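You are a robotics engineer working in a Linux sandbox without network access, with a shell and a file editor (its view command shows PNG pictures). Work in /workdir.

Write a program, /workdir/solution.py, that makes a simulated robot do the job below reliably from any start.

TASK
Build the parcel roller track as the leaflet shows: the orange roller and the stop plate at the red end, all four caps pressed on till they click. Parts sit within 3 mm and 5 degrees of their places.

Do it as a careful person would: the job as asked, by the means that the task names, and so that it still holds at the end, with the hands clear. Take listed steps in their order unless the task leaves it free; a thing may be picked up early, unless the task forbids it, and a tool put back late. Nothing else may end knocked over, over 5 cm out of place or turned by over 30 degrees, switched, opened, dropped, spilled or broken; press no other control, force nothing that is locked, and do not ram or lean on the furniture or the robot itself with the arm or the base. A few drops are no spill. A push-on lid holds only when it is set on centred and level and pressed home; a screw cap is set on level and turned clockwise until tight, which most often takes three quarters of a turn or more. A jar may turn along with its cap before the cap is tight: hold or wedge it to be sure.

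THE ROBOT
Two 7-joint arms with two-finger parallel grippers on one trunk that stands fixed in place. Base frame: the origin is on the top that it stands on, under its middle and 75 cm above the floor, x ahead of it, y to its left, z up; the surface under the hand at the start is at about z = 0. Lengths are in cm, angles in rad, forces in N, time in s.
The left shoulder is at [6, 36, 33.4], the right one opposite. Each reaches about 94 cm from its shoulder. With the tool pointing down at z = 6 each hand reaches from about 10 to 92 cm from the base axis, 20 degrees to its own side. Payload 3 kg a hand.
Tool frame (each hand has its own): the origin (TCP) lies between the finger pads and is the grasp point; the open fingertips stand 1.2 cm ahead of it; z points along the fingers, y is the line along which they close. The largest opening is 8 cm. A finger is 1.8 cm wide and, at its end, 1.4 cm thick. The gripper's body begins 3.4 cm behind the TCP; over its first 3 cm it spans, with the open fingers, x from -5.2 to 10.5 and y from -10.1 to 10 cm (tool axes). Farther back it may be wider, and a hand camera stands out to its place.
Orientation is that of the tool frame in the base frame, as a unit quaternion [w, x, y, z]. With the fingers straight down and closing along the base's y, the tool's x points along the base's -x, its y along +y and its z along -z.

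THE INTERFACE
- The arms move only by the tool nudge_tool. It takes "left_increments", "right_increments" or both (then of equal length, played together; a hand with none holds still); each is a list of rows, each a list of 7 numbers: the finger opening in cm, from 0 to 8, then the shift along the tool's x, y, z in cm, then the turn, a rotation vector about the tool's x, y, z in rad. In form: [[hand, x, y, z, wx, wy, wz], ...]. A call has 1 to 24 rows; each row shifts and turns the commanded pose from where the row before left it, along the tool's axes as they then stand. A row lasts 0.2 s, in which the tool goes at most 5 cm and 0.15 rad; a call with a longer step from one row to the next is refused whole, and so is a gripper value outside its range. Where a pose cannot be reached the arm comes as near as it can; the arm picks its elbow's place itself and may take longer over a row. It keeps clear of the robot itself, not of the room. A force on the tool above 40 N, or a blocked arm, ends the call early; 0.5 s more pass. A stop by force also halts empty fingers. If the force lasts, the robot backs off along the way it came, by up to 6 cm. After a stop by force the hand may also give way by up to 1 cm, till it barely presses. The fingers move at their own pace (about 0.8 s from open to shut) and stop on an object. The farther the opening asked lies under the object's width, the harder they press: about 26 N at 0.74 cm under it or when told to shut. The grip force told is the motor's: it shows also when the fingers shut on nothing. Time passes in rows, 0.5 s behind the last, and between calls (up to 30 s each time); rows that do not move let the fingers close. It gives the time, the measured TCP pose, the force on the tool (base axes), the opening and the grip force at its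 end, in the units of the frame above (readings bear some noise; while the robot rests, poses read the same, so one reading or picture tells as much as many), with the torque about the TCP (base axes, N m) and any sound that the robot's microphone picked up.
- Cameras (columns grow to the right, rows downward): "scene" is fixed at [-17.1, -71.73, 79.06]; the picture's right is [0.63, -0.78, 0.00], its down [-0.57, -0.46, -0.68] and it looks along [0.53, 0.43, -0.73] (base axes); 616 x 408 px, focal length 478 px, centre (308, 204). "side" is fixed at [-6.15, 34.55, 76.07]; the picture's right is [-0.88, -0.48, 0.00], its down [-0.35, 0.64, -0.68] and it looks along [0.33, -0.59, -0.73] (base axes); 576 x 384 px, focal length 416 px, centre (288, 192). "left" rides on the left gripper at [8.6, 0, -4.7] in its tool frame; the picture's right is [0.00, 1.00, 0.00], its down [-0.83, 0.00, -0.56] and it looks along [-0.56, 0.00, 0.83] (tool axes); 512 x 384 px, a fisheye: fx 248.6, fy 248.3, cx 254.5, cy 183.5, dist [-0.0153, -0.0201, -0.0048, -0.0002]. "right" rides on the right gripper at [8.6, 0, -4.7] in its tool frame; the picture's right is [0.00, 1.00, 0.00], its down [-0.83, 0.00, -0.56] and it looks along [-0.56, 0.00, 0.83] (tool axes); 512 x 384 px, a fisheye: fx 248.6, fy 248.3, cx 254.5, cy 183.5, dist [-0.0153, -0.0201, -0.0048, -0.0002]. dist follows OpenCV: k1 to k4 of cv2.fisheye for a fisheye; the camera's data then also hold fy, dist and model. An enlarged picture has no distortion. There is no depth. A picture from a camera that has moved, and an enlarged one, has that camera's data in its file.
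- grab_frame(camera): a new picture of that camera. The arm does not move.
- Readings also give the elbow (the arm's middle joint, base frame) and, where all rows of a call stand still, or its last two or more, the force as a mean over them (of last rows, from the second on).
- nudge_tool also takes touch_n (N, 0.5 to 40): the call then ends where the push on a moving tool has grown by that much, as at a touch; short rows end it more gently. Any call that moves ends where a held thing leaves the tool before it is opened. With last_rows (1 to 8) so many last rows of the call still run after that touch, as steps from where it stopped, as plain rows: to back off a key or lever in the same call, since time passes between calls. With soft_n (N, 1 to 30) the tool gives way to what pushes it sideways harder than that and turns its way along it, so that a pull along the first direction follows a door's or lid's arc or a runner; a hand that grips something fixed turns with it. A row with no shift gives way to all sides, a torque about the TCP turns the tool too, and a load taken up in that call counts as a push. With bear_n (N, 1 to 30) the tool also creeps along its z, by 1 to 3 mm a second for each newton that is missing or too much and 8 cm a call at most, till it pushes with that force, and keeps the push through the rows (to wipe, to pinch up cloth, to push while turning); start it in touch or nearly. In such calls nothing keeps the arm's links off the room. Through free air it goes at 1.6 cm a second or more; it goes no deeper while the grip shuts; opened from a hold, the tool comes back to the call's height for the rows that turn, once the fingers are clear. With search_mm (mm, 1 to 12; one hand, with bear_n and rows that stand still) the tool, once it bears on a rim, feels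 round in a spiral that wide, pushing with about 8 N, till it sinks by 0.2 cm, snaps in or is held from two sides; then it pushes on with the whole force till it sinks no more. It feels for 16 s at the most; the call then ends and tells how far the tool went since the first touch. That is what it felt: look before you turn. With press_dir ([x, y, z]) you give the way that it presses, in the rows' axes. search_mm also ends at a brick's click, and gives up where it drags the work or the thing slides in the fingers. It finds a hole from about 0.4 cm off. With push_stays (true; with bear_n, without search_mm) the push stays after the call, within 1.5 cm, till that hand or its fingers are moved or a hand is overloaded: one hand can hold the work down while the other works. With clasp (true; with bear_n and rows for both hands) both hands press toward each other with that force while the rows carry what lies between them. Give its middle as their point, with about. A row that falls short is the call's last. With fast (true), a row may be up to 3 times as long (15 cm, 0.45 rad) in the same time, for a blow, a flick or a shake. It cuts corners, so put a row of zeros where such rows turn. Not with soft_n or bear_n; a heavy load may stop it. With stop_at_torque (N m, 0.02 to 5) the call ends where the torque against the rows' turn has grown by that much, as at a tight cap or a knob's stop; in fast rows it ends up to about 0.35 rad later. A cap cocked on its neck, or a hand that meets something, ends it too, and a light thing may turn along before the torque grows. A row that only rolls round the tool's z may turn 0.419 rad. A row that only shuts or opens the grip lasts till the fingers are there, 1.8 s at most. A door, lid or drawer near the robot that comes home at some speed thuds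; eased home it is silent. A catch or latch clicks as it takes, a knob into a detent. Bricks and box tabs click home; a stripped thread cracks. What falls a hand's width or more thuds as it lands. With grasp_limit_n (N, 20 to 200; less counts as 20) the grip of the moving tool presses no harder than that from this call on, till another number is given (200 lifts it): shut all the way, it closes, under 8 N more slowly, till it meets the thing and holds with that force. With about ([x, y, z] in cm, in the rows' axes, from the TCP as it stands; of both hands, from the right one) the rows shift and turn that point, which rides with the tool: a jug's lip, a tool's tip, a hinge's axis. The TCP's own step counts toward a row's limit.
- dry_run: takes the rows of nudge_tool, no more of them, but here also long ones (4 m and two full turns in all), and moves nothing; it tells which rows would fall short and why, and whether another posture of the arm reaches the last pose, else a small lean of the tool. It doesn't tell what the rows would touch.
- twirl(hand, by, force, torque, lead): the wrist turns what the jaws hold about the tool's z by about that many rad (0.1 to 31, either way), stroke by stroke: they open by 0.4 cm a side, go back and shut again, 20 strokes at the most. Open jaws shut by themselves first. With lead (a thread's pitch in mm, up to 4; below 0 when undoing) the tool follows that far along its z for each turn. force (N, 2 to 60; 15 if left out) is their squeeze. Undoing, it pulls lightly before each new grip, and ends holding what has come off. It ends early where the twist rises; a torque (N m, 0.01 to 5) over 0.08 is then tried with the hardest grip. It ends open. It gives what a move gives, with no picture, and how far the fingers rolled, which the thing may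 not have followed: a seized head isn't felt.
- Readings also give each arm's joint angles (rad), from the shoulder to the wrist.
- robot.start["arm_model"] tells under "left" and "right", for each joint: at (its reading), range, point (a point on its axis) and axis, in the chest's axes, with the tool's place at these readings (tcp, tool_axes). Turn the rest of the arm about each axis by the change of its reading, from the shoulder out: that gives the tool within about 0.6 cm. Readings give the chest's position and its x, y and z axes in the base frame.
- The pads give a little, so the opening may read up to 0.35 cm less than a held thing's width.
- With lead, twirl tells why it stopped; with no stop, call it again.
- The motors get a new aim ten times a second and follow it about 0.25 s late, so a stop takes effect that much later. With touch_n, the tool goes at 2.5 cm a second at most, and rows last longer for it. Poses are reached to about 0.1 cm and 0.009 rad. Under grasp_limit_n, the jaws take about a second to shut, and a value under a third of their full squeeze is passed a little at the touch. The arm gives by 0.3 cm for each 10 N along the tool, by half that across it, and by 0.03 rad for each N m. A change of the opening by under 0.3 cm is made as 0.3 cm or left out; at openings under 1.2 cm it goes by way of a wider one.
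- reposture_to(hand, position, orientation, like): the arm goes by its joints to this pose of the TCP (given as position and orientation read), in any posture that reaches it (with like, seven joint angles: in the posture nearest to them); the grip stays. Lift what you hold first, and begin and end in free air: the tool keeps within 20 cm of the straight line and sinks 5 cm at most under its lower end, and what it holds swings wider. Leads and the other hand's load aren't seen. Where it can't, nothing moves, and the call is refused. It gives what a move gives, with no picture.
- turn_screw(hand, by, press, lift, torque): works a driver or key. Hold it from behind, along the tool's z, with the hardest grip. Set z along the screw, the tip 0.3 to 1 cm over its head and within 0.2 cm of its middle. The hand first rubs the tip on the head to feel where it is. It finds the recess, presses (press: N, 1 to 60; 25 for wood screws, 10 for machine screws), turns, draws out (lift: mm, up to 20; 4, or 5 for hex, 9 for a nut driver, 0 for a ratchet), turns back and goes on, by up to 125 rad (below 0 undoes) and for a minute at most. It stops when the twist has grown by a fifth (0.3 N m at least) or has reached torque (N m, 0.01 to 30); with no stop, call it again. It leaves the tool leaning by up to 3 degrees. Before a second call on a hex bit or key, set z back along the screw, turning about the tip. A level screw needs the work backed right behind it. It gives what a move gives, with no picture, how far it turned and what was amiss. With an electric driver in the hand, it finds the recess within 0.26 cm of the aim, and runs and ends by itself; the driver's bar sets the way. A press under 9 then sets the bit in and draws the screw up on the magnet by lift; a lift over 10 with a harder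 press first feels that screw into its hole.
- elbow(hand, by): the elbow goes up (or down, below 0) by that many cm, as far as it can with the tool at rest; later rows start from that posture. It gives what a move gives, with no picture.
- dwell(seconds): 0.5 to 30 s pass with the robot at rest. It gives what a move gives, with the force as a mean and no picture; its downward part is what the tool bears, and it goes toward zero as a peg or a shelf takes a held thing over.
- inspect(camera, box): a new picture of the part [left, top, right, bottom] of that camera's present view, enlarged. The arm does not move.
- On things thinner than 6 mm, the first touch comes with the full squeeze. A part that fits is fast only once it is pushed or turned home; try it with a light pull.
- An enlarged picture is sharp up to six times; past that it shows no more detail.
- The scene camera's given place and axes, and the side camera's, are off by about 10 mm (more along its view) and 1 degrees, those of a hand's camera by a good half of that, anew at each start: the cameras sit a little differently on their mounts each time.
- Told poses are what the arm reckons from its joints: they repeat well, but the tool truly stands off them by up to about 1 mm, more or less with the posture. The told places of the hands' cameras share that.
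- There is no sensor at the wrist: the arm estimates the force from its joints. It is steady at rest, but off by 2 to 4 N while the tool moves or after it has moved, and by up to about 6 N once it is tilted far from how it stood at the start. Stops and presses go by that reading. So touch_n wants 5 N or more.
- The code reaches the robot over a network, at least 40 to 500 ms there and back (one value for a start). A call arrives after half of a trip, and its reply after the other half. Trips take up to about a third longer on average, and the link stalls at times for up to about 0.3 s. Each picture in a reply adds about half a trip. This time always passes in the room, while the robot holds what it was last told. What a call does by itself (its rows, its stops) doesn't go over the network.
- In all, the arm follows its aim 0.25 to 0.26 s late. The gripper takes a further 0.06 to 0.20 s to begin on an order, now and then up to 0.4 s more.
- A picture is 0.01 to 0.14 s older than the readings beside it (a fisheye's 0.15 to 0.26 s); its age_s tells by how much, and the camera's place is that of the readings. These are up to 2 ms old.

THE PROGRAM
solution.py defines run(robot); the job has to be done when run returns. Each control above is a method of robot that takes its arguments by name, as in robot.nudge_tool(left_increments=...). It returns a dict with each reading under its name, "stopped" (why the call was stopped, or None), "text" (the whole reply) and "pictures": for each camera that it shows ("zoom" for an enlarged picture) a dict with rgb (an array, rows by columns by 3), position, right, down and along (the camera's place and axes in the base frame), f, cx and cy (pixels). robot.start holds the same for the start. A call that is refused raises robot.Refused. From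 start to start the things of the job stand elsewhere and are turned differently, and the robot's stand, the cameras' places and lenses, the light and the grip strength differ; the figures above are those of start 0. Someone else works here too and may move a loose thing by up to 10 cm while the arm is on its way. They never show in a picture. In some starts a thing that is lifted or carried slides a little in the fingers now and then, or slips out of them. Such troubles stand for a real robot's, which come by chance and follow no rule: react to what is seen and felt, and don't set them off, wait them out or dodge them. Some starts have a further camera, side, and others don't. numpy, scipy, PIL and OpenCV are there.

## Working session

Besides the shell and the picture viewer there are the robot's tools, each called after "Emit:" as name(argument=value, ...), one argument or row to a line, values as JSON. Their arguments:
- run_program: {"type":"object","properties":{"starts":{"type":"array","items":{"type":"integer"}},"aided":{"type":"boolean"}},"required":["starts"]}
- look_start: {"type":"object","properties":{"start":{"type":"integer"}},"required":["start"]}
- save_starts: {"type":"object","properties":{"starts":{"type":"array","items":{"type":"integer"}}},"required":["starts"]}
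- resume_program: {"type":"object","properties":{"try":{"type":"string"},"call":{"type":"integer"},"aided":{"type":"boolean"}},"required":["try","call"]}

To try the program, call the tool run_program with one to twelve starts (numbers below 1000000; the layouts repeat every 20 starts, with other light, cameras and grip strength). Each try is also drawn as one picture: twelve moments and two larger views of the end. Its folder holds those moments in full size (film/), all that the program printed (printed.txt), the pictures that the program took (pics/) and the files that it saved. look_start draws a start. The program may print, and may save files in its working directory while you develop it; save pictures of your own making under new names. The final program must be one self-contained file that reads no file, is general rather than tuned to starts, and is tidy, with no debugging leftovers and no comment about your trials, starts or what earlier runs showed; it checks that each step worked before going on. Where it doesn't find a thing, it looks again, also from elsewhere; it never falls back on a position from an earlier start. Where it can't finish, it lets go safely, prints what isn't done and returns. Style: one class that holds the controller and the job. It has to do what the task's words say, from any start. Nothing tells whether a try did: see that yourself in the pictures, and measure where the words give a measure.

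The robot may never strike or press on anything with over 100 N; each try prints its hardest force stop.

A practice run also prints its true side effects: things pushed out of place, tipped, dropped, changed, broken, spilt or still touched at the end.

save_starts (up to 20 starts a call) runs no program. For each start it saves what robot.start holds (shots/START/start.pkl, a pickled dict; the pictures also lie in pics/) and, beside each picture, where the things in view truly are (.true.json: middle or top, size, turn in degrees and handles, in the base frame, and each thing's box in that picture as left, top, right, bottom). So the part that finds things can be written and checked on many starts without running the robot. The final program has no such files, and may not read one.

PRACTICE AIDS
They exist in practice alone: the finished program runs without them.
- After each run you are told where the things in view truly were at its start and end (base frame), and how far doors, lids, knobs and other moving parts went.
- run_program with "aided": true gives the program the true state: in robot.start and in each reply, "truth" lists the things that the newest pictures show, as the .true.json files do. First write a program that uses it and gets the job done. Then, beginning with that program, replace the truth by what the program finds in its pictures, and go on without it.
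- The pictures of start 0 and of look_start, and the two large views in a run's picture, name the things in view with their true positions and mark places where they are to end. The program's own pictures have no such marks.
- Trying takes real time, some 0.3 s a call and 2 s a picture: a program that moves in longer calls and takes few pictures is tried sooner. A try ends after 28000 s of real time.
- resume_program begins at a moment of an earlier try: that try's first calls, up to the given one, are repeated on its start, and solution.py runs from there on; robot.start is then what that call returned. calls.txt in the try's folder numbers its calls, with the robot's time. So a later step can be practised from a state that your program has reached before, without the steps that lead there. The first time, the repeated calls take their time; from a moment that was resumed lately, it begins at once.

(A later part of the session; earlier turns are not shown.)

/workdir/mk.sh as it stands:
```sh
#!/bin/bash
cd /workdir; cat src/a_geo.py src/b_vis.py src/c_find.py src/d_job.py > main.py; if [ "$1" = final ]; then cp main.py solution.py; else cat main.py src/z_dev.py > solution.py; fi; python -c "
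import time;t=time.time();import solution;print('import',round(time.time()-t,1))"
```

```bash
cd /workdir && ./mk.sh >/dev/null; cp -r src old/src_034; awk 'length>110{print FILENAME":"FNR": "length}' src/[a-d]_*.py; python -m pyflakes main.py 2>&1 | head; python - <<'EOF'
import ast,re
s=open('/workdir/main.py').read(); t=ast.parse(s)
names=[n.name for n in ast.walk(t) if isinstance(n,ast.FunctionDef)]+[x.id for n in t.body if isinstance(n,ast.Assign) for g in n.targets for x in ast.walk(g) if isinstance(x,ast.Name)]
print([n for n in names if len(re.findall(r'\b'+n+r'\b',s))<2])
for f in ast.walk(t):
    if isinstance(f,ast.FunctionDef):
        loads={n.id for n in ast.walk(f) if isinstance(n,ast.Name) and isinstance(n.ctx,ast.Load)}
        st={n.id for n in ast.walk(f) if isinstance(n,ast.Name) and isinstance(n.ctx,ast.Store)}|{a.arg for a in f.args.args}
        u=[x for x in st-loads if x not in('_','self')]
        if u: print(f.name,u)
print(len(s.split('\n')))
EOF
sed -n 40,60p src/a_geo.py; sed -n 129,153p src/a_geo.py; cat src/b_vis.py
```

```text
src/a_geo.py:189: 112
src/d_job.py:87: 113
src/d_job.py:466: 111
src/d_job.py:657: 112
src/d_job.py:658: 111
src/d_job.py:828: 112
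src/d_job.py:1033: 118
python3.13: No module named pyflakes
['__init__']
2098

def turn(axis, degrees):
    return motion(np.r_[0, 0, 0, np.eye(3)["xyz".index(axis)] * np.radians(degrees)])


def inverse(pose):
    return np.linalg.inv(pose)


def apply(pose, points):
    return np.asarray(points, float) @ pose[:3, :3].T + pose[:3, 3]


def place_of(pose):
    return pose[:3, 3].copy()


def heading(pose):
    """The direction of a pose's x axis seen from above, in degrees."""
    return np.degrees(np.arctan2(pose[1, 0], pose[0, 0]))


def circle(radius, sides=24):
    angles = 2 * np.pi * (np.arange(sides) + 0.5) / sides
    radius = radius * (1 + np.pi ** 2 / (3 * sides ** 2))
    return np.c_[radius * np.cos(angles), radius * np.sin(angles)]


def post(x, y, rings, colour=None, sides=24):
    """An upright round piece through rings of (height, radius)."""
    return piece([(x + a, y + b, z) for z, r in rings for a, b in circle(r, sides)], colour)


def rod(length, radius, bevel, colour=None, sides=24):
    """A round piece along the x axis with bevelled ends."""
    rings = (length / 2 - bevel, radius), (length / 2, radius - bevel)
    return piece([(end * x, a, b) for end in (-1, 1) for x, r in rings for a, b in circle(r, sides)],
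                 colour)


def depth_in(solid, points):
    """How far points lie outside a piece; below zero inside."""
    return (points @ solid.planes[:, :3].T + solid.planes[:, 3]).max(axis=1)


def along(start, end, spacing, least=1):


# ------------------------------------------------------------------------------- pictures

# Colour classes in log chromaticity: direction (degrees), its tolerance, least strength.
HUES = {"red": (-10, 18, 0.55), "orange": (-49, 15, 0.65), "yellow": (-79, 14, 0.68),
        "green": (-149, 22, 0.33), "blue": (135, 25, 0.3)}


def chroma(rgb):
    logs = np.log(rgb + 4)
    return np.stack([logs[..., 0] - logs[..., 1], logs[..., 2] - logs[..., 1]], axis=-1)


def white_of(rgb):
    """The colour of white things (gripper, paper) in a picture."""
    pixels = rgb.reshape(-1, 3)
    pixels = pixels[pixels.max(axis=1) < 250]
    least = pixels.min(axis=1)
    return np.median(pixels[least > np.percentile(least, 93)], axis=0)


def ramp_up(value, middle, width):
    return np.clip(0.5 + (value - middle) / width, 0, 1)


def likeness(rgb, colour, white):
    """How well pixels match a colour class, from 0 to 1."""
    tint = chroma(rgb) - chroma(white)
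    strength = np.linalg.norm(tint, axis=-1)
    if colour in HUES:
        direction, tolerance, least = HUES[colour]
        angle = np.degrees(np.arctan2(tint[..., 1], tint[..., 0]))
        off = np.abs((angle - direction + 180) % 360 - 180)
        return ramp_up(strength, least, 0.2) * ramp_up(-off, -tolerance, 10)
    plain = ramp_up(tint[..., 1], -0.14, 0.12) * ramp_up(-strength, -0.33, 0.12)
    light = rgb.mean(axis=-1) / white.mean()
    if colour == "bright":
        return plain * ramp_up(light, 0.52, 0.14)
    if colour == "black":
        return ramp_up(tint[..., 1], -0.2, 0.12) * ramp_up(-strength, -0.33, 0.12) \
            * ramp_up(-light, -0.36, 0.14)
    return plain


def make_view(picture, arm, hand, opening):
    """A picture with its camera pose, corrected for how the camera sits on its mount."""
    told = np.eye(4)
    told[:3] = np.array([picture[key] for key in ("right", "down", "along", "position")]).T
    told[:3, :3] = Rotation.from_matrix(told[:3, :3]).as_matrix()
    told = arm.offset @ told
    rgb = cv2.GaussianBlur(np.asarray(picture["rgb"], np.float32), (0, 0), 0.8)
    return Record(rgb=rgb, told=told, pose=told @ arm.mount, gripper=gripper(hand, opening),
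                  focal=np.array([picture["f"], picture.get("fy", picture["f"])]),
                  centre=np.array([picture["cx"], picture["cy"]]),
                  bend=picture["dist"] if picture.get("model") == "fisheye" else None,
                  white=white_of(rgb) if arm.white is None else arm.white)


def project(view, points, pose=None):
    local = apply(inverse(view.pose if pose is None else pose), points)
    if view.bend is None:
        flat = local[:, :2] / np.maximum(local[:, 2:], 1e-3)
    else:
        radius = np.linalg.norm(local[:, :2], axis=1) + 1e-9
        angle = np.arctan2(radius, local[:, 2])
        bent = angle * np.polyval([*view.bend[::-1], 1], np.minimum(angle, 1.3) ** 2)
        flat = local[:, :2] * (bent / radius)[:, None]
    return view.centre + view.focal * flat


def in_picture(view, pixels, border=4):
    height, width = view.rgb.shape[:2]
    inside = ((pixels >= border) & (pixels < np.array([width, height]) - border)).all(axis=1)
    if view.bend is not None:
        inside &= np.linalg.norm(pixels - view.centre, axis=1) < 0.98 * view.focal[0]
    return inside


def colours_at(view, pixels):
    """Samples the picture at a two-dimensional array of pixel places."""
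    return cv2.remap(view.rgb, pixels.astype(np.float32), None, cv2.INTER_LINEAR,
                     borderMode=cv2.BORDER_REPLICATE)


def visible_edges(view, body, others, limit=450):
    """Edge samples of the body that the view shows: outlines, creases and marks."""
    eye = place_of(view.pose)
    found = []
    for item in body:
        shape, axes = item.shape, item.pose[:3, :3].T
        sight = apply(inverse(item.pose), eye) - shape.points
        sight /= np.linalg.norm(sight, axis=1, keepdims=True)
        one, two = (shape.one * sight).sum(axis=1), (shape.two * sight).sum(axis=1)
        outline = (one > 0) != (two > 0)
        keep = outline | (shape.sharp & (one > 0.1) & (two > 0.1))
        outward = shape.outward
        if "metal" in shape.colours:    # its sides mirror what is around, so only tops count
            first, second = shape.one @ axes[:, 2] > 0.7, shape.two @ axes[:, 2] > 0.7
            keep = outline = (first & (one > 0.1)) | (second & (two > 0.1))
            outward = np.where((first != second)[:, None],
                               np.where(first[:, None], shape.two, shape.one), outward)
        found.append((apply(item.pose, shape.points[keep]), shape.tangents[keep] @ axes,
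                      outward[keep] @ axes, shape.colours[keep], outline[keep], shape.sharp[keep],
                      (one == two)[keep]))
    points, tangents, outward, colours, outline, sharp, mark = map(np.concatenate, zip(*found))
    pixels = project(view, points)
    keep = np.flatnonzero(in_picture(view, pixels))
    keep = keep[~hidden(eye, points[keep], body, -0.02)]
    keep = keep[~hidden(eye, points[keep], [*view.gripper, *others], 0.08)]
    if len(keep) > limit:
        keep = keep[np.linspace(0, len(keep) - 1, limit).astype(int)]
    points, pixels = points[keep], pixels[keep]
    slopes = np.stack([project(view, points + 0.01 * axis) - pixels for axis in np.eye(3)], 2) / 0.01
    run = np.einsum("nij,nj->ni", slopes, tangents[keep])
    normals = np.c_[-run[:, 1], run[:, 0]] / (np.linalg.norm(run, axis=1, keepdims=True) + 1e-9)
    pull = np.einsum("ni,nij->nj", normals, slopes)
    side = np.where((pull * outward[keep]).sum(axis=1) < 0, -1, 1)[:, None]
    sheen = 0.3 * np.linalg.norm(pull, axis=1) * ~sharp[keep]   # round rims mirror what is near
    return Record(points=points, pixels=pixels, normals=normals * side, pull=pull * side,
                  colours=colours[keep], outline=outline[keep], mark=mark[keep],
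                  inset=np.maximum(2.5, sheen))


def edge_candidates(view, edges, reach, count=4):
    """The likeliest edges along each sample's normal: their offsets (px) and weights."""
    def sample(distances):
        line = edges.pixels[:, None] + distances[..., None] * edges.normals[:, None]
        aside = 1.2 * edges.normals[:, None, ::-1] * [-1, 1]
        return sum(colours_at(view, line + k * aside) for k in (-1, 0, 1)) / 3

    steps = np.arange(-np.ceil(reach) - 3, np.ceil(reach) + 3.1, 0.5)
    profile, inside = sample(steps), sample(steps[6:-6] - edges.inset[:, None])
    contrast = np.linalg.norm(profile[:, 4:] - profile[:, :-4], axis=2)
    before, here, after = contrast[:, 3:-5], contrast[:, 4:-4], contrast[:, 5:-3]
    weights = here ** 2 / (here ** 2 + (5 + 0.06 * profile[:, 6:-6].mean(axis=2)) ** 2)
    weights *= (here > before) & (here >= after) & (weights > 0.15)
    for colour in set(edges.colours) - {""}:
        rows = edges.colours == colour
        weights[rows] *= 0.15 + 0.85 * likeness(inside[rows], colour, view.white)
    offsets = steps[6:-6] + 0.25 * (before - after) / np.minimum(before - 2 * here + after, -1e-6)
    best = np.argsort(-weights, axis=1)[:, :count]
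    weights = np.take_along_axis(weights, best, 1)
    return np.take_along_axis(offsets, best, 1) * (weights > 0), weights


def consensus(rates, offsets, weights, prior, starts, blurs):
    """Climbs from each start to the step that most edges agree on; returns the best one."""
    def agreement(steps, blur):
        misses = offsets - (steps @ rates.T)[:, :, None]
        return weights * np.exp(-0.5 * (misses / blur) ** 2)

    def merit(steps, blur):
        votes = np.log(agreement(steps, blur).max(axis=2) + 0.15).sum(axis=1)
        return votes - ((steps - prior) ** 2).sum(axis=1)

    steps = starts[np.argsort(-merit(starts, blurs[0]))[:24]]
    for blur in blurs:
        agree = agreement(steps, blur)
        total = (agree.sum(axis=2) + 0.15) * max(1.0, blur) ** 2
        normal = (rates.T * (agree.sum(axis=2) / total)[:, None]) @ rates + np.eye(len(prior))
        right = ((agree * offsets).sum(axis=2) / total) @ rates + prior
        steps = np.linalg.solve(normal, right[:, :, None])[:, :, 0]
    best = np.argmax(merit(steps, blurs[-1]))
    return steps[best], agreement(steps[best:best + 1], blurs[-1])[0]


def doubled(points, pixels, normals):
    """Which samples were matched to the same bit of an edge as a far one of the same model."""
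    apart = pixels[:, None] - pixels
    same = (np.linalg.norm(apart, axis=2) < 5) & (np.abs((apart * normals[:, None]).sum(axis=2)) < 1.5)
    return (same & (np.linalg.norm(points[:, None] - points, axis=2) > 1)).any(axis=1)


def fit(views, body, others, spread, frame=None):
    """Moves a rigid group of things so that its edges meet those in the views.

    `spread` tells how uncertain the pose is, as shifts and turns in the axes of `frame`
    (by default the base axes at the first thing). The result holds the correcting motion,
    the first thing's new pose, the share of edges that were found and the matches.
    """
    frame = shift(*place_of(body[0].pose)) if frame is None else frame
    scale = np.r_[spread, 0.25]                 # the last one: outlines seem grown by blur (px)
    random = np.random.default_rng(0)
    state, result = np.zeros(7), Record(move=np.eye(4), pose=body[0].pose, support=0.0, merit=0)
    for wide in (1.0, 0.3, 0.0):
        moved = [thing(item.shape, result.move @ item.pose) for item in body]
        pivot = apply(result.move, place_of(frame))
        found = []
        for view in views:
            edges = visible_edges(view, moved, others)
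            if len(edges.points) < 8:
                continue
            rates = np.c_[edges.pull @ frame[:3, :3],
                          np.cross(edges.points - pivot, edges.pull) @ frame[:3, :3],
                          edges.outline] * scale
            reach = min(2.2 * wide * np.percentile(np.linalg.norm(rates, axis=1), 90), 40) + 3
            offsets, weights = edge_candidates(view, edges, reach)
            offsets -= (edges.outline * state[6] * scale[6])[:, None]
            found.append(Record(view=view, edges=edges, rates=rates, offsets=offsets,
                                weights=weights, reach=reach))
        if not found:
            return result
        rates, offsets, weights = (np.vstack([getattr(f, key) for f in found])
                                   for key in ("rates", "offsets", "weights"))
        starts = wide * random.normal(size=(int(400 * wide) + 1, 7))
        starts[0] = 0
        first = max(1.2, np.mean([f.reach for f in found]) / 6)
        blurs = np.r_[np.geomspace(first, 1.0, 8), 0.8, 0.8]
        step, agree = consensus(rates, offsets, weights, -state, starts, blurs)
        state += step
        matched = apply(inverse(result.pose), np.vstack([f.edges.points for f in found]))
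        result.move = frame @ motion(state[:6] * scale[:6]) @ inverse(frame)
        result.pose = result.move @ body[0].pose
    outline = np.concatenate([f.edges.outline for f in found])
    offset = np.take_along_axis(offsets, agree.argmax(axis=1)[:, None], 1) + \
        (outline * state[6] * scale[6])[:, None]
    normals = np.vstack([f.edges.normals for f in found])
    good = agree.max(axis=1) > 0.15
    pixels = np.vstack([f.edges.pixels for f in found]) + offset * normals
    result.matches = Record(points=matched[good], pixels=pixels[good], normals=normals[good])
    result.support = good[outline].mean() if outline.any() else 0.0
    source = np.concatenate([np.full(len(f.rates), k) for k, f in enumerate(found)])
    twice = sum(doubled(*(values[good & (source == k)] for values in (matched, pixels, normals))).sum()
                for k in range(len(found)))
    expected = outline | np.concatenate([f.edges.mark for f in found])
    result.merit = int(good.sum() - (~good & expected).sum() - twice / 2)
    return result


def clear_best(fits):
    """The best of some fits, where a later one has to be clearly better than an earlier one."""
    best = fits[0]
    for other in fits[1:]:
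        if other.merit > best.merit + 0.04 * abs(best.merit) + 2:
            best = other
    return best


def calibrate(views, matches, bed_pose):
    """Finds how the camera sits on its mount, and where the bed lies, from several views."""
    wobble = np.array([0.04, 0.04, 0.04, 0.001, 0.001, 0.001])   # of the told poses
    spread = np.r_[0.6, 0.6, 0.6, 0.02, 0.02, 0.02, 2, 2, 0.1, 0.005, 0.005, 0.1]

    def misses(state):
        mount, bed = motion(state[:6] * spread[:6]), bed_pose @ motion(state[6:12] * spread[6:])
        rows = []
        for view, match, error in zip(views, matches, state[12:].reshape(-1, 6)):
            pixels = project(view, apply(bed, match.points), view.told @ mount @ motion(error * wobble))
            miss = ((pixels - match.pixels) * match.normals).sum(axis=1)
            rows.append(miss / (1 + miss ** 2) ** 0.25)
        return np.concatenate([*rows, state])

    state = least_squares(misses, np.zeros(12 + 6 * len(views)), method="lm").x
    return motion(state[:6] * spread[:6]), bed_pose @ motion(state[6:12] * spread[6:])
```

```bash
cd /workdir && ls && cat mk.sh && wc -l src/*.py && awk 'length>110 {print FILENAME": "FNR": "length}' src/[a-d]_*.py
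```

```text
ba1.py
cal.pkl
cal0.npy
cal0.pkl
cal6.pkl
cal_s0.pkl
ctx.sh
e1.py
ed.py
fd2.py
fd3.py
fitdim.py
fl.py
kin.py
lg.sh
lib0.py
lib1.py
m1.py
m2.py
m3.py
m4.py
main.py
mk.sh
mkd.sh
mont.py
o1.txt
o2.txt
ob.py
off.py
old
pics
pr.sh
rp.py
runs
shots
solution.py
src
start0
t.py
t1.py
t10.py
t11.py
t12.py
t13.py
t14.py
t15.py
t16.py
t17.py
t18.py
t19.py
t2.py
t20.py
t21.py
t22.py
t23.py
t24.py
t25.py
t26.py
t27.py
t28.py
t29.py
t3.py
t30.py
t31.py
t32.py
t33.py
t34.py
t35.py
t36.py
t37.py
t4.py
t5.py
t6.py
t7.py
t8.py
t9.py
tfind.py
tr.sh
v
vt.py
#!/bin/bash
cd /workdir; cat src/a_geo.py src/b_vis.py src/c_find.py src/d_job.py > main.py; if [ "$1" = final ]; then cp main.py solution.py; else cat main.py src/z_dev.py > solution.py; fi; python -c "
import time;t=time.time();import solution;print('import',round(time.time()-t,1))"
   352 src/a_geo.py
   255 src/b_vis.py
   326 src/c_find.py
  1164 src/d_job.py
    26 src/drops.py
    86 src/z_dev.py
  2209 total
src/a_geo.py: 189: 112
src/d_job.py: 87: 113
src/d_job.py: 466: 111
src/d_job.py: 657: 112
src/d_job.py: 658: 111
src/d_job.py: 828: 112
src/d_job.py: 1033: 118
```

```bash
cd /workdir && sed -n 1,420p src/d_job.py
```

```text
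# -------------------------------------------------------------------------------- the job

WIDE = (96, 0, 416, 320)            # parts of a hand camera's view to enlarge
AHEAD = (96, 0, 416, 160)
SURVEY_POSES = [hand_pose((36, y, 26), 0, 34) for y in (-24, 4, -52)]
OUTER_POSES = [hand_pose((x, y, 30), yaw, 34) for x, y, yaw in
               ((46, 18, 0), (26, 12, 60), (22, -12, 70), (26, -66, -45), (46, -68, 0))]
# Yaw, pitch and roll of the hand, and the camera's place measured from the bed's middle.
CALIBRATION_VIEWS = {
    "right": [(0, 34, 0, (3.4, 0, 25.6)), (0, 45, 18, (3.4, -3, 22.6)),
              (30, 20, -20, (0.4, 9, 26.6)), (95, 34, 0, (2.4, 2, 25.6)),
              (100, 58, 0, (0.4, 10, 22.6)), (70, 30, 22, (8.4, 0, 24.6))],
    "left": [(-90, 6, 0, (2, 13, 25)), (-70, 12, -20, (5, 13, 25)), (-35, 22, -22, (2, 10, 25)),
             (30, 25, -20, (-2, 6, 25)), (0, 45, -18, (4, 5, 23)), (0, 34, 0, (3, 0, 25))]}
MEETINGS = [shift(*place) @ turn("z", yaw) @ turn("x", roll)     # of a part between the hands
            for place in ((32, 0, 22), (36, 0, 28)) for yaw in (0, 30, -30, 180, 150, 210)
            for roll in range(0, 360, 15)]
WALL_AT = 64.0
BOARD_TOP = 0.6
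JAW_ROOMS = 1.1, 0.5                # openings beyond a part's width when taking it
LET_GO = 0.5                        # and the least when letting go of it
HANDOVER_ROOM = 1.8
RUN_UP = 0.6                        # between a finger and the part that it is to push
REST = np.zeros(6)                  # a step that does not move


def cheapest(options, count=None):
    return sorted(options, key=lambda option: option.cost)[:count]


def points_down(hand):
    return hand[2, 2] < -0.4 and abs(hand[2, 1]) < 0.5


def awkwardness(arm, hand):
    """A cost for a hand's pose at a handover, where it should reach in from its own side."""
    _, inward, upward = hand[:3, 2] * (1, arm.mirror, 1)
    return strain(arm, hand) + 6 * max(0.0, 0.6 - inward) + 6 * max(0.0, upward + 0.2)


@contextmanager
def supposing(part, pose):
    """Lets plans be made as if a part stood at another pose."""
    present, part.pose = part.pose, pose
    yield
    part.pose = present


def pushes(part):
    """Ways to push a part with the shut fingers: direction, distance, and poses to start from."""
    base = shift(*part.pose[:2, 3], max(BOARD_TOP, lowest(part))) @ turn("z", heading(part.pose))
    sides = []
    if part.kind in LONG:
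        sides = [(base @ turn("z", angle), 14.3, 0.35) for angle in (90, -90)]
    elif part.kind is RAMP and part.pose[2, 2] > 0.99:
        sides = [(base, 2.1, 1.9), (base @ turn("z", 180), 2.1, 0.4)]
    for (frame, behind, height), distance in product(sides, (3.5, 2.8, 2, 1.2)):
        tip = frame @ shift(0, behind + RUN_UP, height)
        yield -frame[:3, 1], distance, [
            tip @ turn("x", lean) @ hand_pose((0, finger, FINGER_TIP), yaw)
            for lean in (0, 10, 20) for yaw, finger in ((0, 1.4), (180, 1.4), (90, 0.9), (270, 0.9))]


class TrackBuilder:
    """Moves the robot, keeps track of where everything is, and does the leaflet's steps."""

    def __init__(self, robot):
        self.robot, self.reading = robot, robot.start
        self.arms = self.right, self.left = self.make_arm("right", 1), self.make_arm("left", -1)
        self.arm = self.right           # the one that is at work
        self.sounds, self.at_rest = [], True
        self.bed = self.leaflet = None
        self.frame = None               # the bed's pose as the working hand last saw it
        self.parts, self.stands, self.steps, self.spots = [], [], [], []
        self.snags = []                 # poses at which a hand has met something unseen
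        self.last_seen = {}             # by kind, the places at which parts went missing
        self.false_leads = []           # where a missing part was looked for in vain
        self.in_doubt = False           # whether things may have moved since the last survey
        columns = [post(arm.shoulder[0] - 1, arm.shoulder[1], [(0, 7.5), (40, 7.5)], sides=12)
                   for arm in self.arms]
        self.room = [thing(make_shape([solid], spacing=3), np.eye(4)) for solid in (
            *columns, post(0, 0, [(0, 5.5), (40, 5.5)], sides=12),
            box((WALL_AT, WALL_AT + 20), (-100, 100), (0, 80)))]
        # The robot keeps its hands clear of its own arms, but not what they carry.
        self.bases = [thing(make_shape([post(*arm.shoulder[:2], [(0, 10.5), (40, 10.5)])], spacing=9), np.eye(4))
                      for arm in self.arms]

    def make_arm(self, side, mirror):
        start = self.robot.start
        arm = Record(
            side=side, mirror=mirror, jaws=8.0, white=None,
            shoulder=np.add(start["chest position"], start["arm_model"][side]["point"][1]),
            park=hand_pose((28, -66 * mirror, 36), -45 * mirror, 15),
            at_ease=None,               # its joint angles there
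            offset=np.eye(4),           # makes the poses of both arms agree
            mount=np.eye(4),            # how the camera sits off its told place
            aside=0.0,                  # how far the fingers stand off the tool, along its y
            held=None, planned=None,    # the part in the fingers and the grip chosen for it
            grip=None)                  # the part's pose in the tool frame
        arm.fisheye = make_view(start["pictures"][side], arm, self.pose_of(arm), 8.0)
        arm.camera = inverse(self.pose_of(arm)) @ arm.fisheye.told
        return arm

    # ---- the arms

    def pose_of(self, arm):
        pose = shift(*self.reading[arm.side + "_position"])
        quaternion = np.roll(self.reading[arm.side + "_orientation"], -1)
        pose[:3, :3] = Rotation.from_quat(quaternion).as_matrix()
        return arm.offset @ pose

    @property
    def hand(self):
        return self.pose_of(self.arm)

    @property
    def opening(self):
        return self.reading[self.arm.side + "_opening"]

    @property
    def held(self):
        return self.arm.held

    def other(self, arm):
        return self.left if arm is self.right else self.right

    def take_reading(self, reply):
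        self.reading = reply
        for line in reply["text"].splitlines():
            if line.startswith("heard"):
                self.sounds += re.findall("snap|click|pop", line)
        for arm in self.arms:
            if arm.held is not None:
                arm.held.pose = self.pose_of(arm) @ arm.grip

    def nudge(self, steps, **options):
        """Plays the steps; tells whether all of them ran."""
        self.at_rest = False
        for first in range(0, len(steps), 24):
            self.take_reading(self.robot.nudge_tool(**rows(self.arm, steps[first:first + 24]), **options))
            if "left the tool" in (self.reading["stopped"] or ""):
                raise RuntimeError("the part slipped in the fingers")
            if self.reading["stopped"] or "out of reach" in self.reading["text"]:
                return False
        return True

    def move(self, *legs, **options):
        """Goes along straight legs, each a pose and a pace in cm per row, and comes to rest."""
        poses = [self.hand]
        for goal, pace in legs:
            start = poses[-1]
            distance, angle = gap(start, goal)
            count = int(np.ceil(max(distance / pace, angle / min(0.13, 0.05 * pace), 1)))
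            poses += [blend(start, goal, k / count) for k in range(1, count + 1)]
        return self.nudge(steps_along(poses) + [REST], **options)

    def set_jaws(self, opening):
        self.arm.jaws = min(8.0, max(0.0, opening))
        self.nudge([REST])

    def in_reach(self, poses, other_poses=()):
        """Whether the working hand can go through its poses, and then the other through its own."""
        steps = steps_along([self.hand, *poses])
        trial = rows(self.arm, steps + [REST] * len(other_poses))
        if len(other_poses):
            other = self.other(self.arm)
            trial.update(rows(other, [REST] * len(steps) + steps_along([self.pose_of(other), *other_poses])))
        try:
            return "every row is in reach" in self.robot.dry_run(**trial)["text"]
        except self.robot.Refused:
            return False

    def obstacles(self, without=None, floor=BOARD_TOP):
        level = floor - BOARD_TOP - BED_THICKNESS
        ground = [thing(GROUND, self.bed.pose @ shift(z=level))] if self.bed is not None else []
        return self.visible_things(without) + ground + self.room

    def routes(self, arm, start, goal, load=None, grip=None, avoid=()):
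        """Ways from one pose to another over the top of the track, the best first."""
        def carried(hand):
            return [thing(load.shape, hand @ grip)] if load is not None else []

        def movers(hand):
            return whole_hand(hand, arm.jaws if load is None else 2.0) + carried(hand)

        def aloft(hand):
            return raised(hand, max(0.0, BOARD_TOP + 8.8 - min(map(lowest, movers(hand)))))

        obstacles = self.obstacles(load) + list(avoid)
        first, last = aloft(start), aloft(goal)
        found = []
        for out, up in ((0, 0), (4, 0), (8, 0), (-5, 0), (0, 6), (5, 6), (-5, 8)):
            way = [first]
            for share in (0.25, 0.5, 0.75):
                point = place_of(first) * (1 - share) + place_of(last) * share + (out, 0, up)
                angles = hand_angles(arm, first) * (1 - share) + hand_angles(arm, last) * share
                way.append(aloft(hand_pose(point, *angles)))
            way.append(last)
            checks = [blend(a, b, share) for a, b in zip(way, way[1:]) for share in (0.5, 1)][:-1]
            cost = 0.15 * (abs(out) + up) + max(strain(arm, hand) for hand in checks)
            if found and cost > min(known for known, _ in found) + 1:
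                continue
            cost += max(crowding(movers(hand), obstacles, 1.2, 0.3) for hand in checks)
            cost += 2 * max(crowding(carried(hand), self.bases, 2.5, -1.0) for hand in checks)
            if cost < BLOCKED:
                found.append((cost, way + [goal]))
        return [way for _, way in sorted(found, key=lambda pair: pair[0])]

    def free_for(self, pose):
        """Whether the empty working hand can go to a pose nearby, with room and at ease."""
        return (strain(self.arm, pose) < 2.5 + strain(self.arm, self.hand) / 2
                and crowding(whole_hand(pose, self.arm.jaws), self.obstacles(self.held)) < BLOCKED
                and self.in_reach([pose]))

    def raise_elbow(self):
        """An elbow swings aside where the arm folds tightly; this brings it back up."""
        side = self.arm.side
        if abs(self.reading[side + "_joint angles"][2]) > 1.1:
            for away in ((9, 0, 5), (5, 0, 5), (0, 0, 8)):
                if self.free_for(shift(*away) @ self.hand):
                    self.move((shift(*away) @ self.hand, 2.0))
                    break
            self.take_reading(self.robot.elbow(hand=side, by=30))

    def unwind(self):
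        """Takes an empty hand aside by its joints, which frees a wrist that is at its limits."""
        arm = self.arm
        if arm.held is not None:
            return
        self.move((raised(self.hand, max(0.0, 24 - self.hand[2, 3])), 2.0), touch_n=15)
        self.move((shift(y=-14 * arm.mirror) @ self.hand, 2.0), touch_n=15)
        if self.hand[2, 3] > 20:
            quaternion = np.roll(Rotation.from_matrix(arm.park[:3, :3]).as_quat(), 1)
            with suppress(self.robot.Refused):
                self.take_reading(self.robot.reposture_to(
                    hand=arm.side, position=place_of(arm.park).tolist(),
                    orientation=quaternion.tolist(), like=arm.at_ease))

    def travel(self, goal):
        """Goes to a pose in free air."""
        arm, other = self.arm, self.other(self.arm)
        avoid = whole_hand(self.pose_of(other), self.reading[other.side + "_opening"])
        for remedy in (None, self.raise_elbow, self.unwind):
            if remedy is not None:
                remedy()
            for way in self.routes(arm, self.hand, goal, arm.held, arm.grip, avoid)[:3]:
                if self.in_reach(way):
                    pace = 4.0 if arm.held is None else 3.0
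                    legs = [(way[0], 2.0)] + [(pose, pace) for pose in way[1:-1]] + [(goal, 2.0)]
                    if not self.move(*legs):
                        raise RuntimeError("the arm was stopped on its way")
                    return
        raise RuntimeError("there is no free way")

    def has_way_to(self, goal):
        if crowding(whole_hand(goal, self.arm.jaws), self.obstacles(self.held)) >= BLOCKED:
            return False
        return any(map(self.in_reach, self.routes(self.arm, self.hand, goal)[:2]))

    def park(self):
        if gap(self.hand, self.arm.park)[0] > 1:
            self.travel(self.arm.park)
        self.raise_elbow()

    def use(self, arm):
        """Puts an arm to work, once the other has gone aside."""
        self.arm = self.other(arm)
        self.park()
        self.arm = arm

    # ---- the eyes

    def look(self, window=None):
        if not self.at_rest:
            self.take_reading(self.robot.dwell(seconds=0.5))
            self.at_rest = True
        side = self.arm.side
        if window is None:
            picture = self.robot.grab_frame(camera=side)["pictures"][side]
        else:
            picture = self.robot.inspect(camera=side, box=list(window))["pictures"]["zoom"]
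        view = make_view(picture, self.arm, self.hand, self.opening)
        self.arm.white = view.white
        return view

    def close_up(self, points):
        """An enlarged picture of the given points."""
        fisheye, camera = self.arm.fisheye, self.hand @ self.arm.camera @ self.arm.mount
        pixels = project(fisheye, points, camera)
        local = apply(inverse(camera), points)
        above = max(0.0, (-local[:, 1] / local[:, 2]).max() - 0.8)      # over the upper border
        low, high = pixels.min(axis=0) - 14, pixels.max(axis=0) + 14
        middle, half = (low + high) / 2, np.maximum((high - low) / 2, 42)
        half[0] = min(160, max(half[0], 170 * above))
        size = np.array(fisheye.rgb.shape[1::-1])
        low = np.clip(middle - half, 0, size - 8)
        high = np.clip(np.minimum(middle + half, high + 20), low + 8, size)
        return self.look(map(int, [*low, *high]))

    def viewpoint(self, camera, yaw, pitch=34, roll=0):
        """The pose of the hand that puts its camera at a place."""
        return hand_pose(camera, yaw, pitch, roll) @ shift(*-place_of(self.arm.camera))

    def visible_things(self, *without):
        known = [self.bed, self.leaflet, *self.stands, *self.parts]
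        return [item for item in known if item is not None and not among(item, without)]

    def find_bed(self):
        """The rough pose of the bed, with its red end."""
        for pose in SURVEY_POSES + OUTER_POSES:
            self.travel(pose)
            view = self.look()
            guesses = [place @ flip @ shift(z=BED_THICKNESS / 2) for flip in END_FOR_END
                       for place in block_places([view], BED.colour, BED.block, BOARD_TOP, [], 2)]
            fits = [fit([view], [thing(BED.shape, guess)], [], (0.8, 0.8, 0.5, 0.015, 0.015, 0.04))
                    for guess in guesses]
            fits = [found for found in fits if found.support > 0.7]
            if fits:
                rough = max(fits, key=lambda found: found.merit).pose
                return shift(*rough[:2, 3], BOARD_TOP + BED_THICKNESS) @ turn("z", heading(rough))
        raise RuntimeError("the bed was not found")

    def calibrate_on(self, bed):
        """Calibrates the working hand's camera; returns the bed's exact pose and the views."""
        arm, views = self.arm, []
        goals = [self.viewpoint(place_of(bed) + camera, *angles)
                 for *angles, camera in CALIBRATION_VIEWS[arm.side]]
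        self.travel(goals[0])
        for goal in goals:
            if self.in_reach([goal]) and self.move((goal, 4.0)):
                views.append(self.look((96, 24, 416, 344)))
        for spread in ((1, 1, 0.6, 0.015, 0.015, 0.03), (0.1, 0.1, 0.1, 0.003, 0.003, 0.003)):
            fits = [(view, fit([view], [thing(BED.shape, bed)], [], spread)) for view in views]
            fits = [(view, found.matches) for view, found in fits if found.support > 0.6]
            if len(fits) < 4:
                raise RuntimeError("a hand camera could not be calibrated")
            arm.mount, bed = calibrate(*zip(*fits), bed)
            for view in views:
                view.pose = view.told @ arm.mount
        return bed, views

    def set_up(self):
        """Finds the bed, calibrates both hands on it, and finds the parts."""
        self.move((raised(self.hand, 5), 4.0), (self.right.park, 4.0))
        self.arm = self.left
        self.move((hand_pose((42, 20, 36)), 4.0), (self.left.park, 4.0))
        for arm in self.arms:
            arm.at_ease = [float(angle) for angle in self.reading[arm.side + "_joint angles"]]
        self.use(self.right)
        bed, views = self.calibrate_on(self.find_bed())
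        self.bed = thing(BED.shape, bed)
        self.steps = steps_of_leaflet(np.sign(apply(inverse(bed), self.right.shoulder)[1]))
        views += self.look_over(SURVEY_POSES)
        self.find_leaflet(views)
        for part_kind in KINDS:
            self.find_waiting(views, part_kind)
        self.stands = [thing(part.kind.stand, part.pose) for part in self.parts if part.kind.stand]
        self.mark_out_spots()
        self.in_doubt = any(map(self.missing, KINDS))
        self.use(self.left)
        self.left.offset = shift(*(place_of(bed) - place_of(self.calibrate_on(bed)[0])))

    @property
    def board_level(self):
        return self.bed.pose[2, 3] - BED_THICKNESS

    def on_board(self, part_kind, pose):
        """The pose of a part that stands upright on the board, in its stand if it has one."""
        height = self.board_level + part_kind.lift + part_kind.block[2] / 2
        return shift(*pose[:2, 3], height) @ turn("z", heading(pose))

    def built(self):
        return [step.part for step in self.steps if step.part is not None]

    def loose(self, part_kind):
        return [part for part in self.parts if part.kind is part_kind and not among(part, self.built())]

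    def missing(self, part_kind):
        return sum(step.kind is part_kind for step in self.steps) - \
            sum(part.kind is part_kind for part in self.parts)

    def forget(self, part):
        """Has a part looked for anew before the next step."""
        self.parts = [other for other in self.parts if other is not part]
        self.last_seen.setdefault(part.kind.name, []).append(place_of(part.pose))
        self.in_doubt = True

    def has_room(self, part):
        """Whether a part can be where it seems to be; it may have the bed's pins in it."""
        solid = [thing(BARE_BED, self.bed.pose), *self.visible_things(self.bed), *self.room]
        return (beyond(SEARCH_AREA, [place_of(part.pose)])[0] == 0 and lowest(part) > -0.45
                and all(clearance(part, other, 0) > -0.45 for other in solid))

    def look_over(self, poses):
        views = []
        for pose in sorted(poses, key=lambda pose: pose[1, 3], reverse=self.hand[1, 3] > -24):
            self.travel(pose)
            views.append(self.look())
        return views

    def find_leaflet(self, views):
        for place in block_places(views, LEAFLET.colour, LEAFLET.block, 0.0, [self.bed], 2):
            foot = place @ turn("z", 180 * (place[:2, 1] @ place[:2, 3] < 0)) @ shift(y=-2.5)
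            found = fit(best_views(views, place_of(foot), 4), [thing(LEAFLET.shape, foot)],
                        [self.bed], (0.8, 0.8, 0.1, 0.01, 0.01, 0.04))
            if found.support > 0.7:
                self.leaflet = thing(LEAFLET.shape, found.pose)
                return

    def find_waiting(self, views, part_kind):
        """Adds the parts of one kind that stand upright on the board."""
        others, floor = self.visible_things(), self.board_level + part_kind.lift
        fits = []
        for place in block_places(views, part_kind.colour, part_kind.block, floor, others,
                                  self.missing(part_kind) + 2):
            near = best_views(views, place_of(place), 4)
            found = max((fit(near, [thing(part_kind.shape, place @ way)], others,
                             (0.4, 0.4, 0.04, 0.002, 0.002, 0.04))
```

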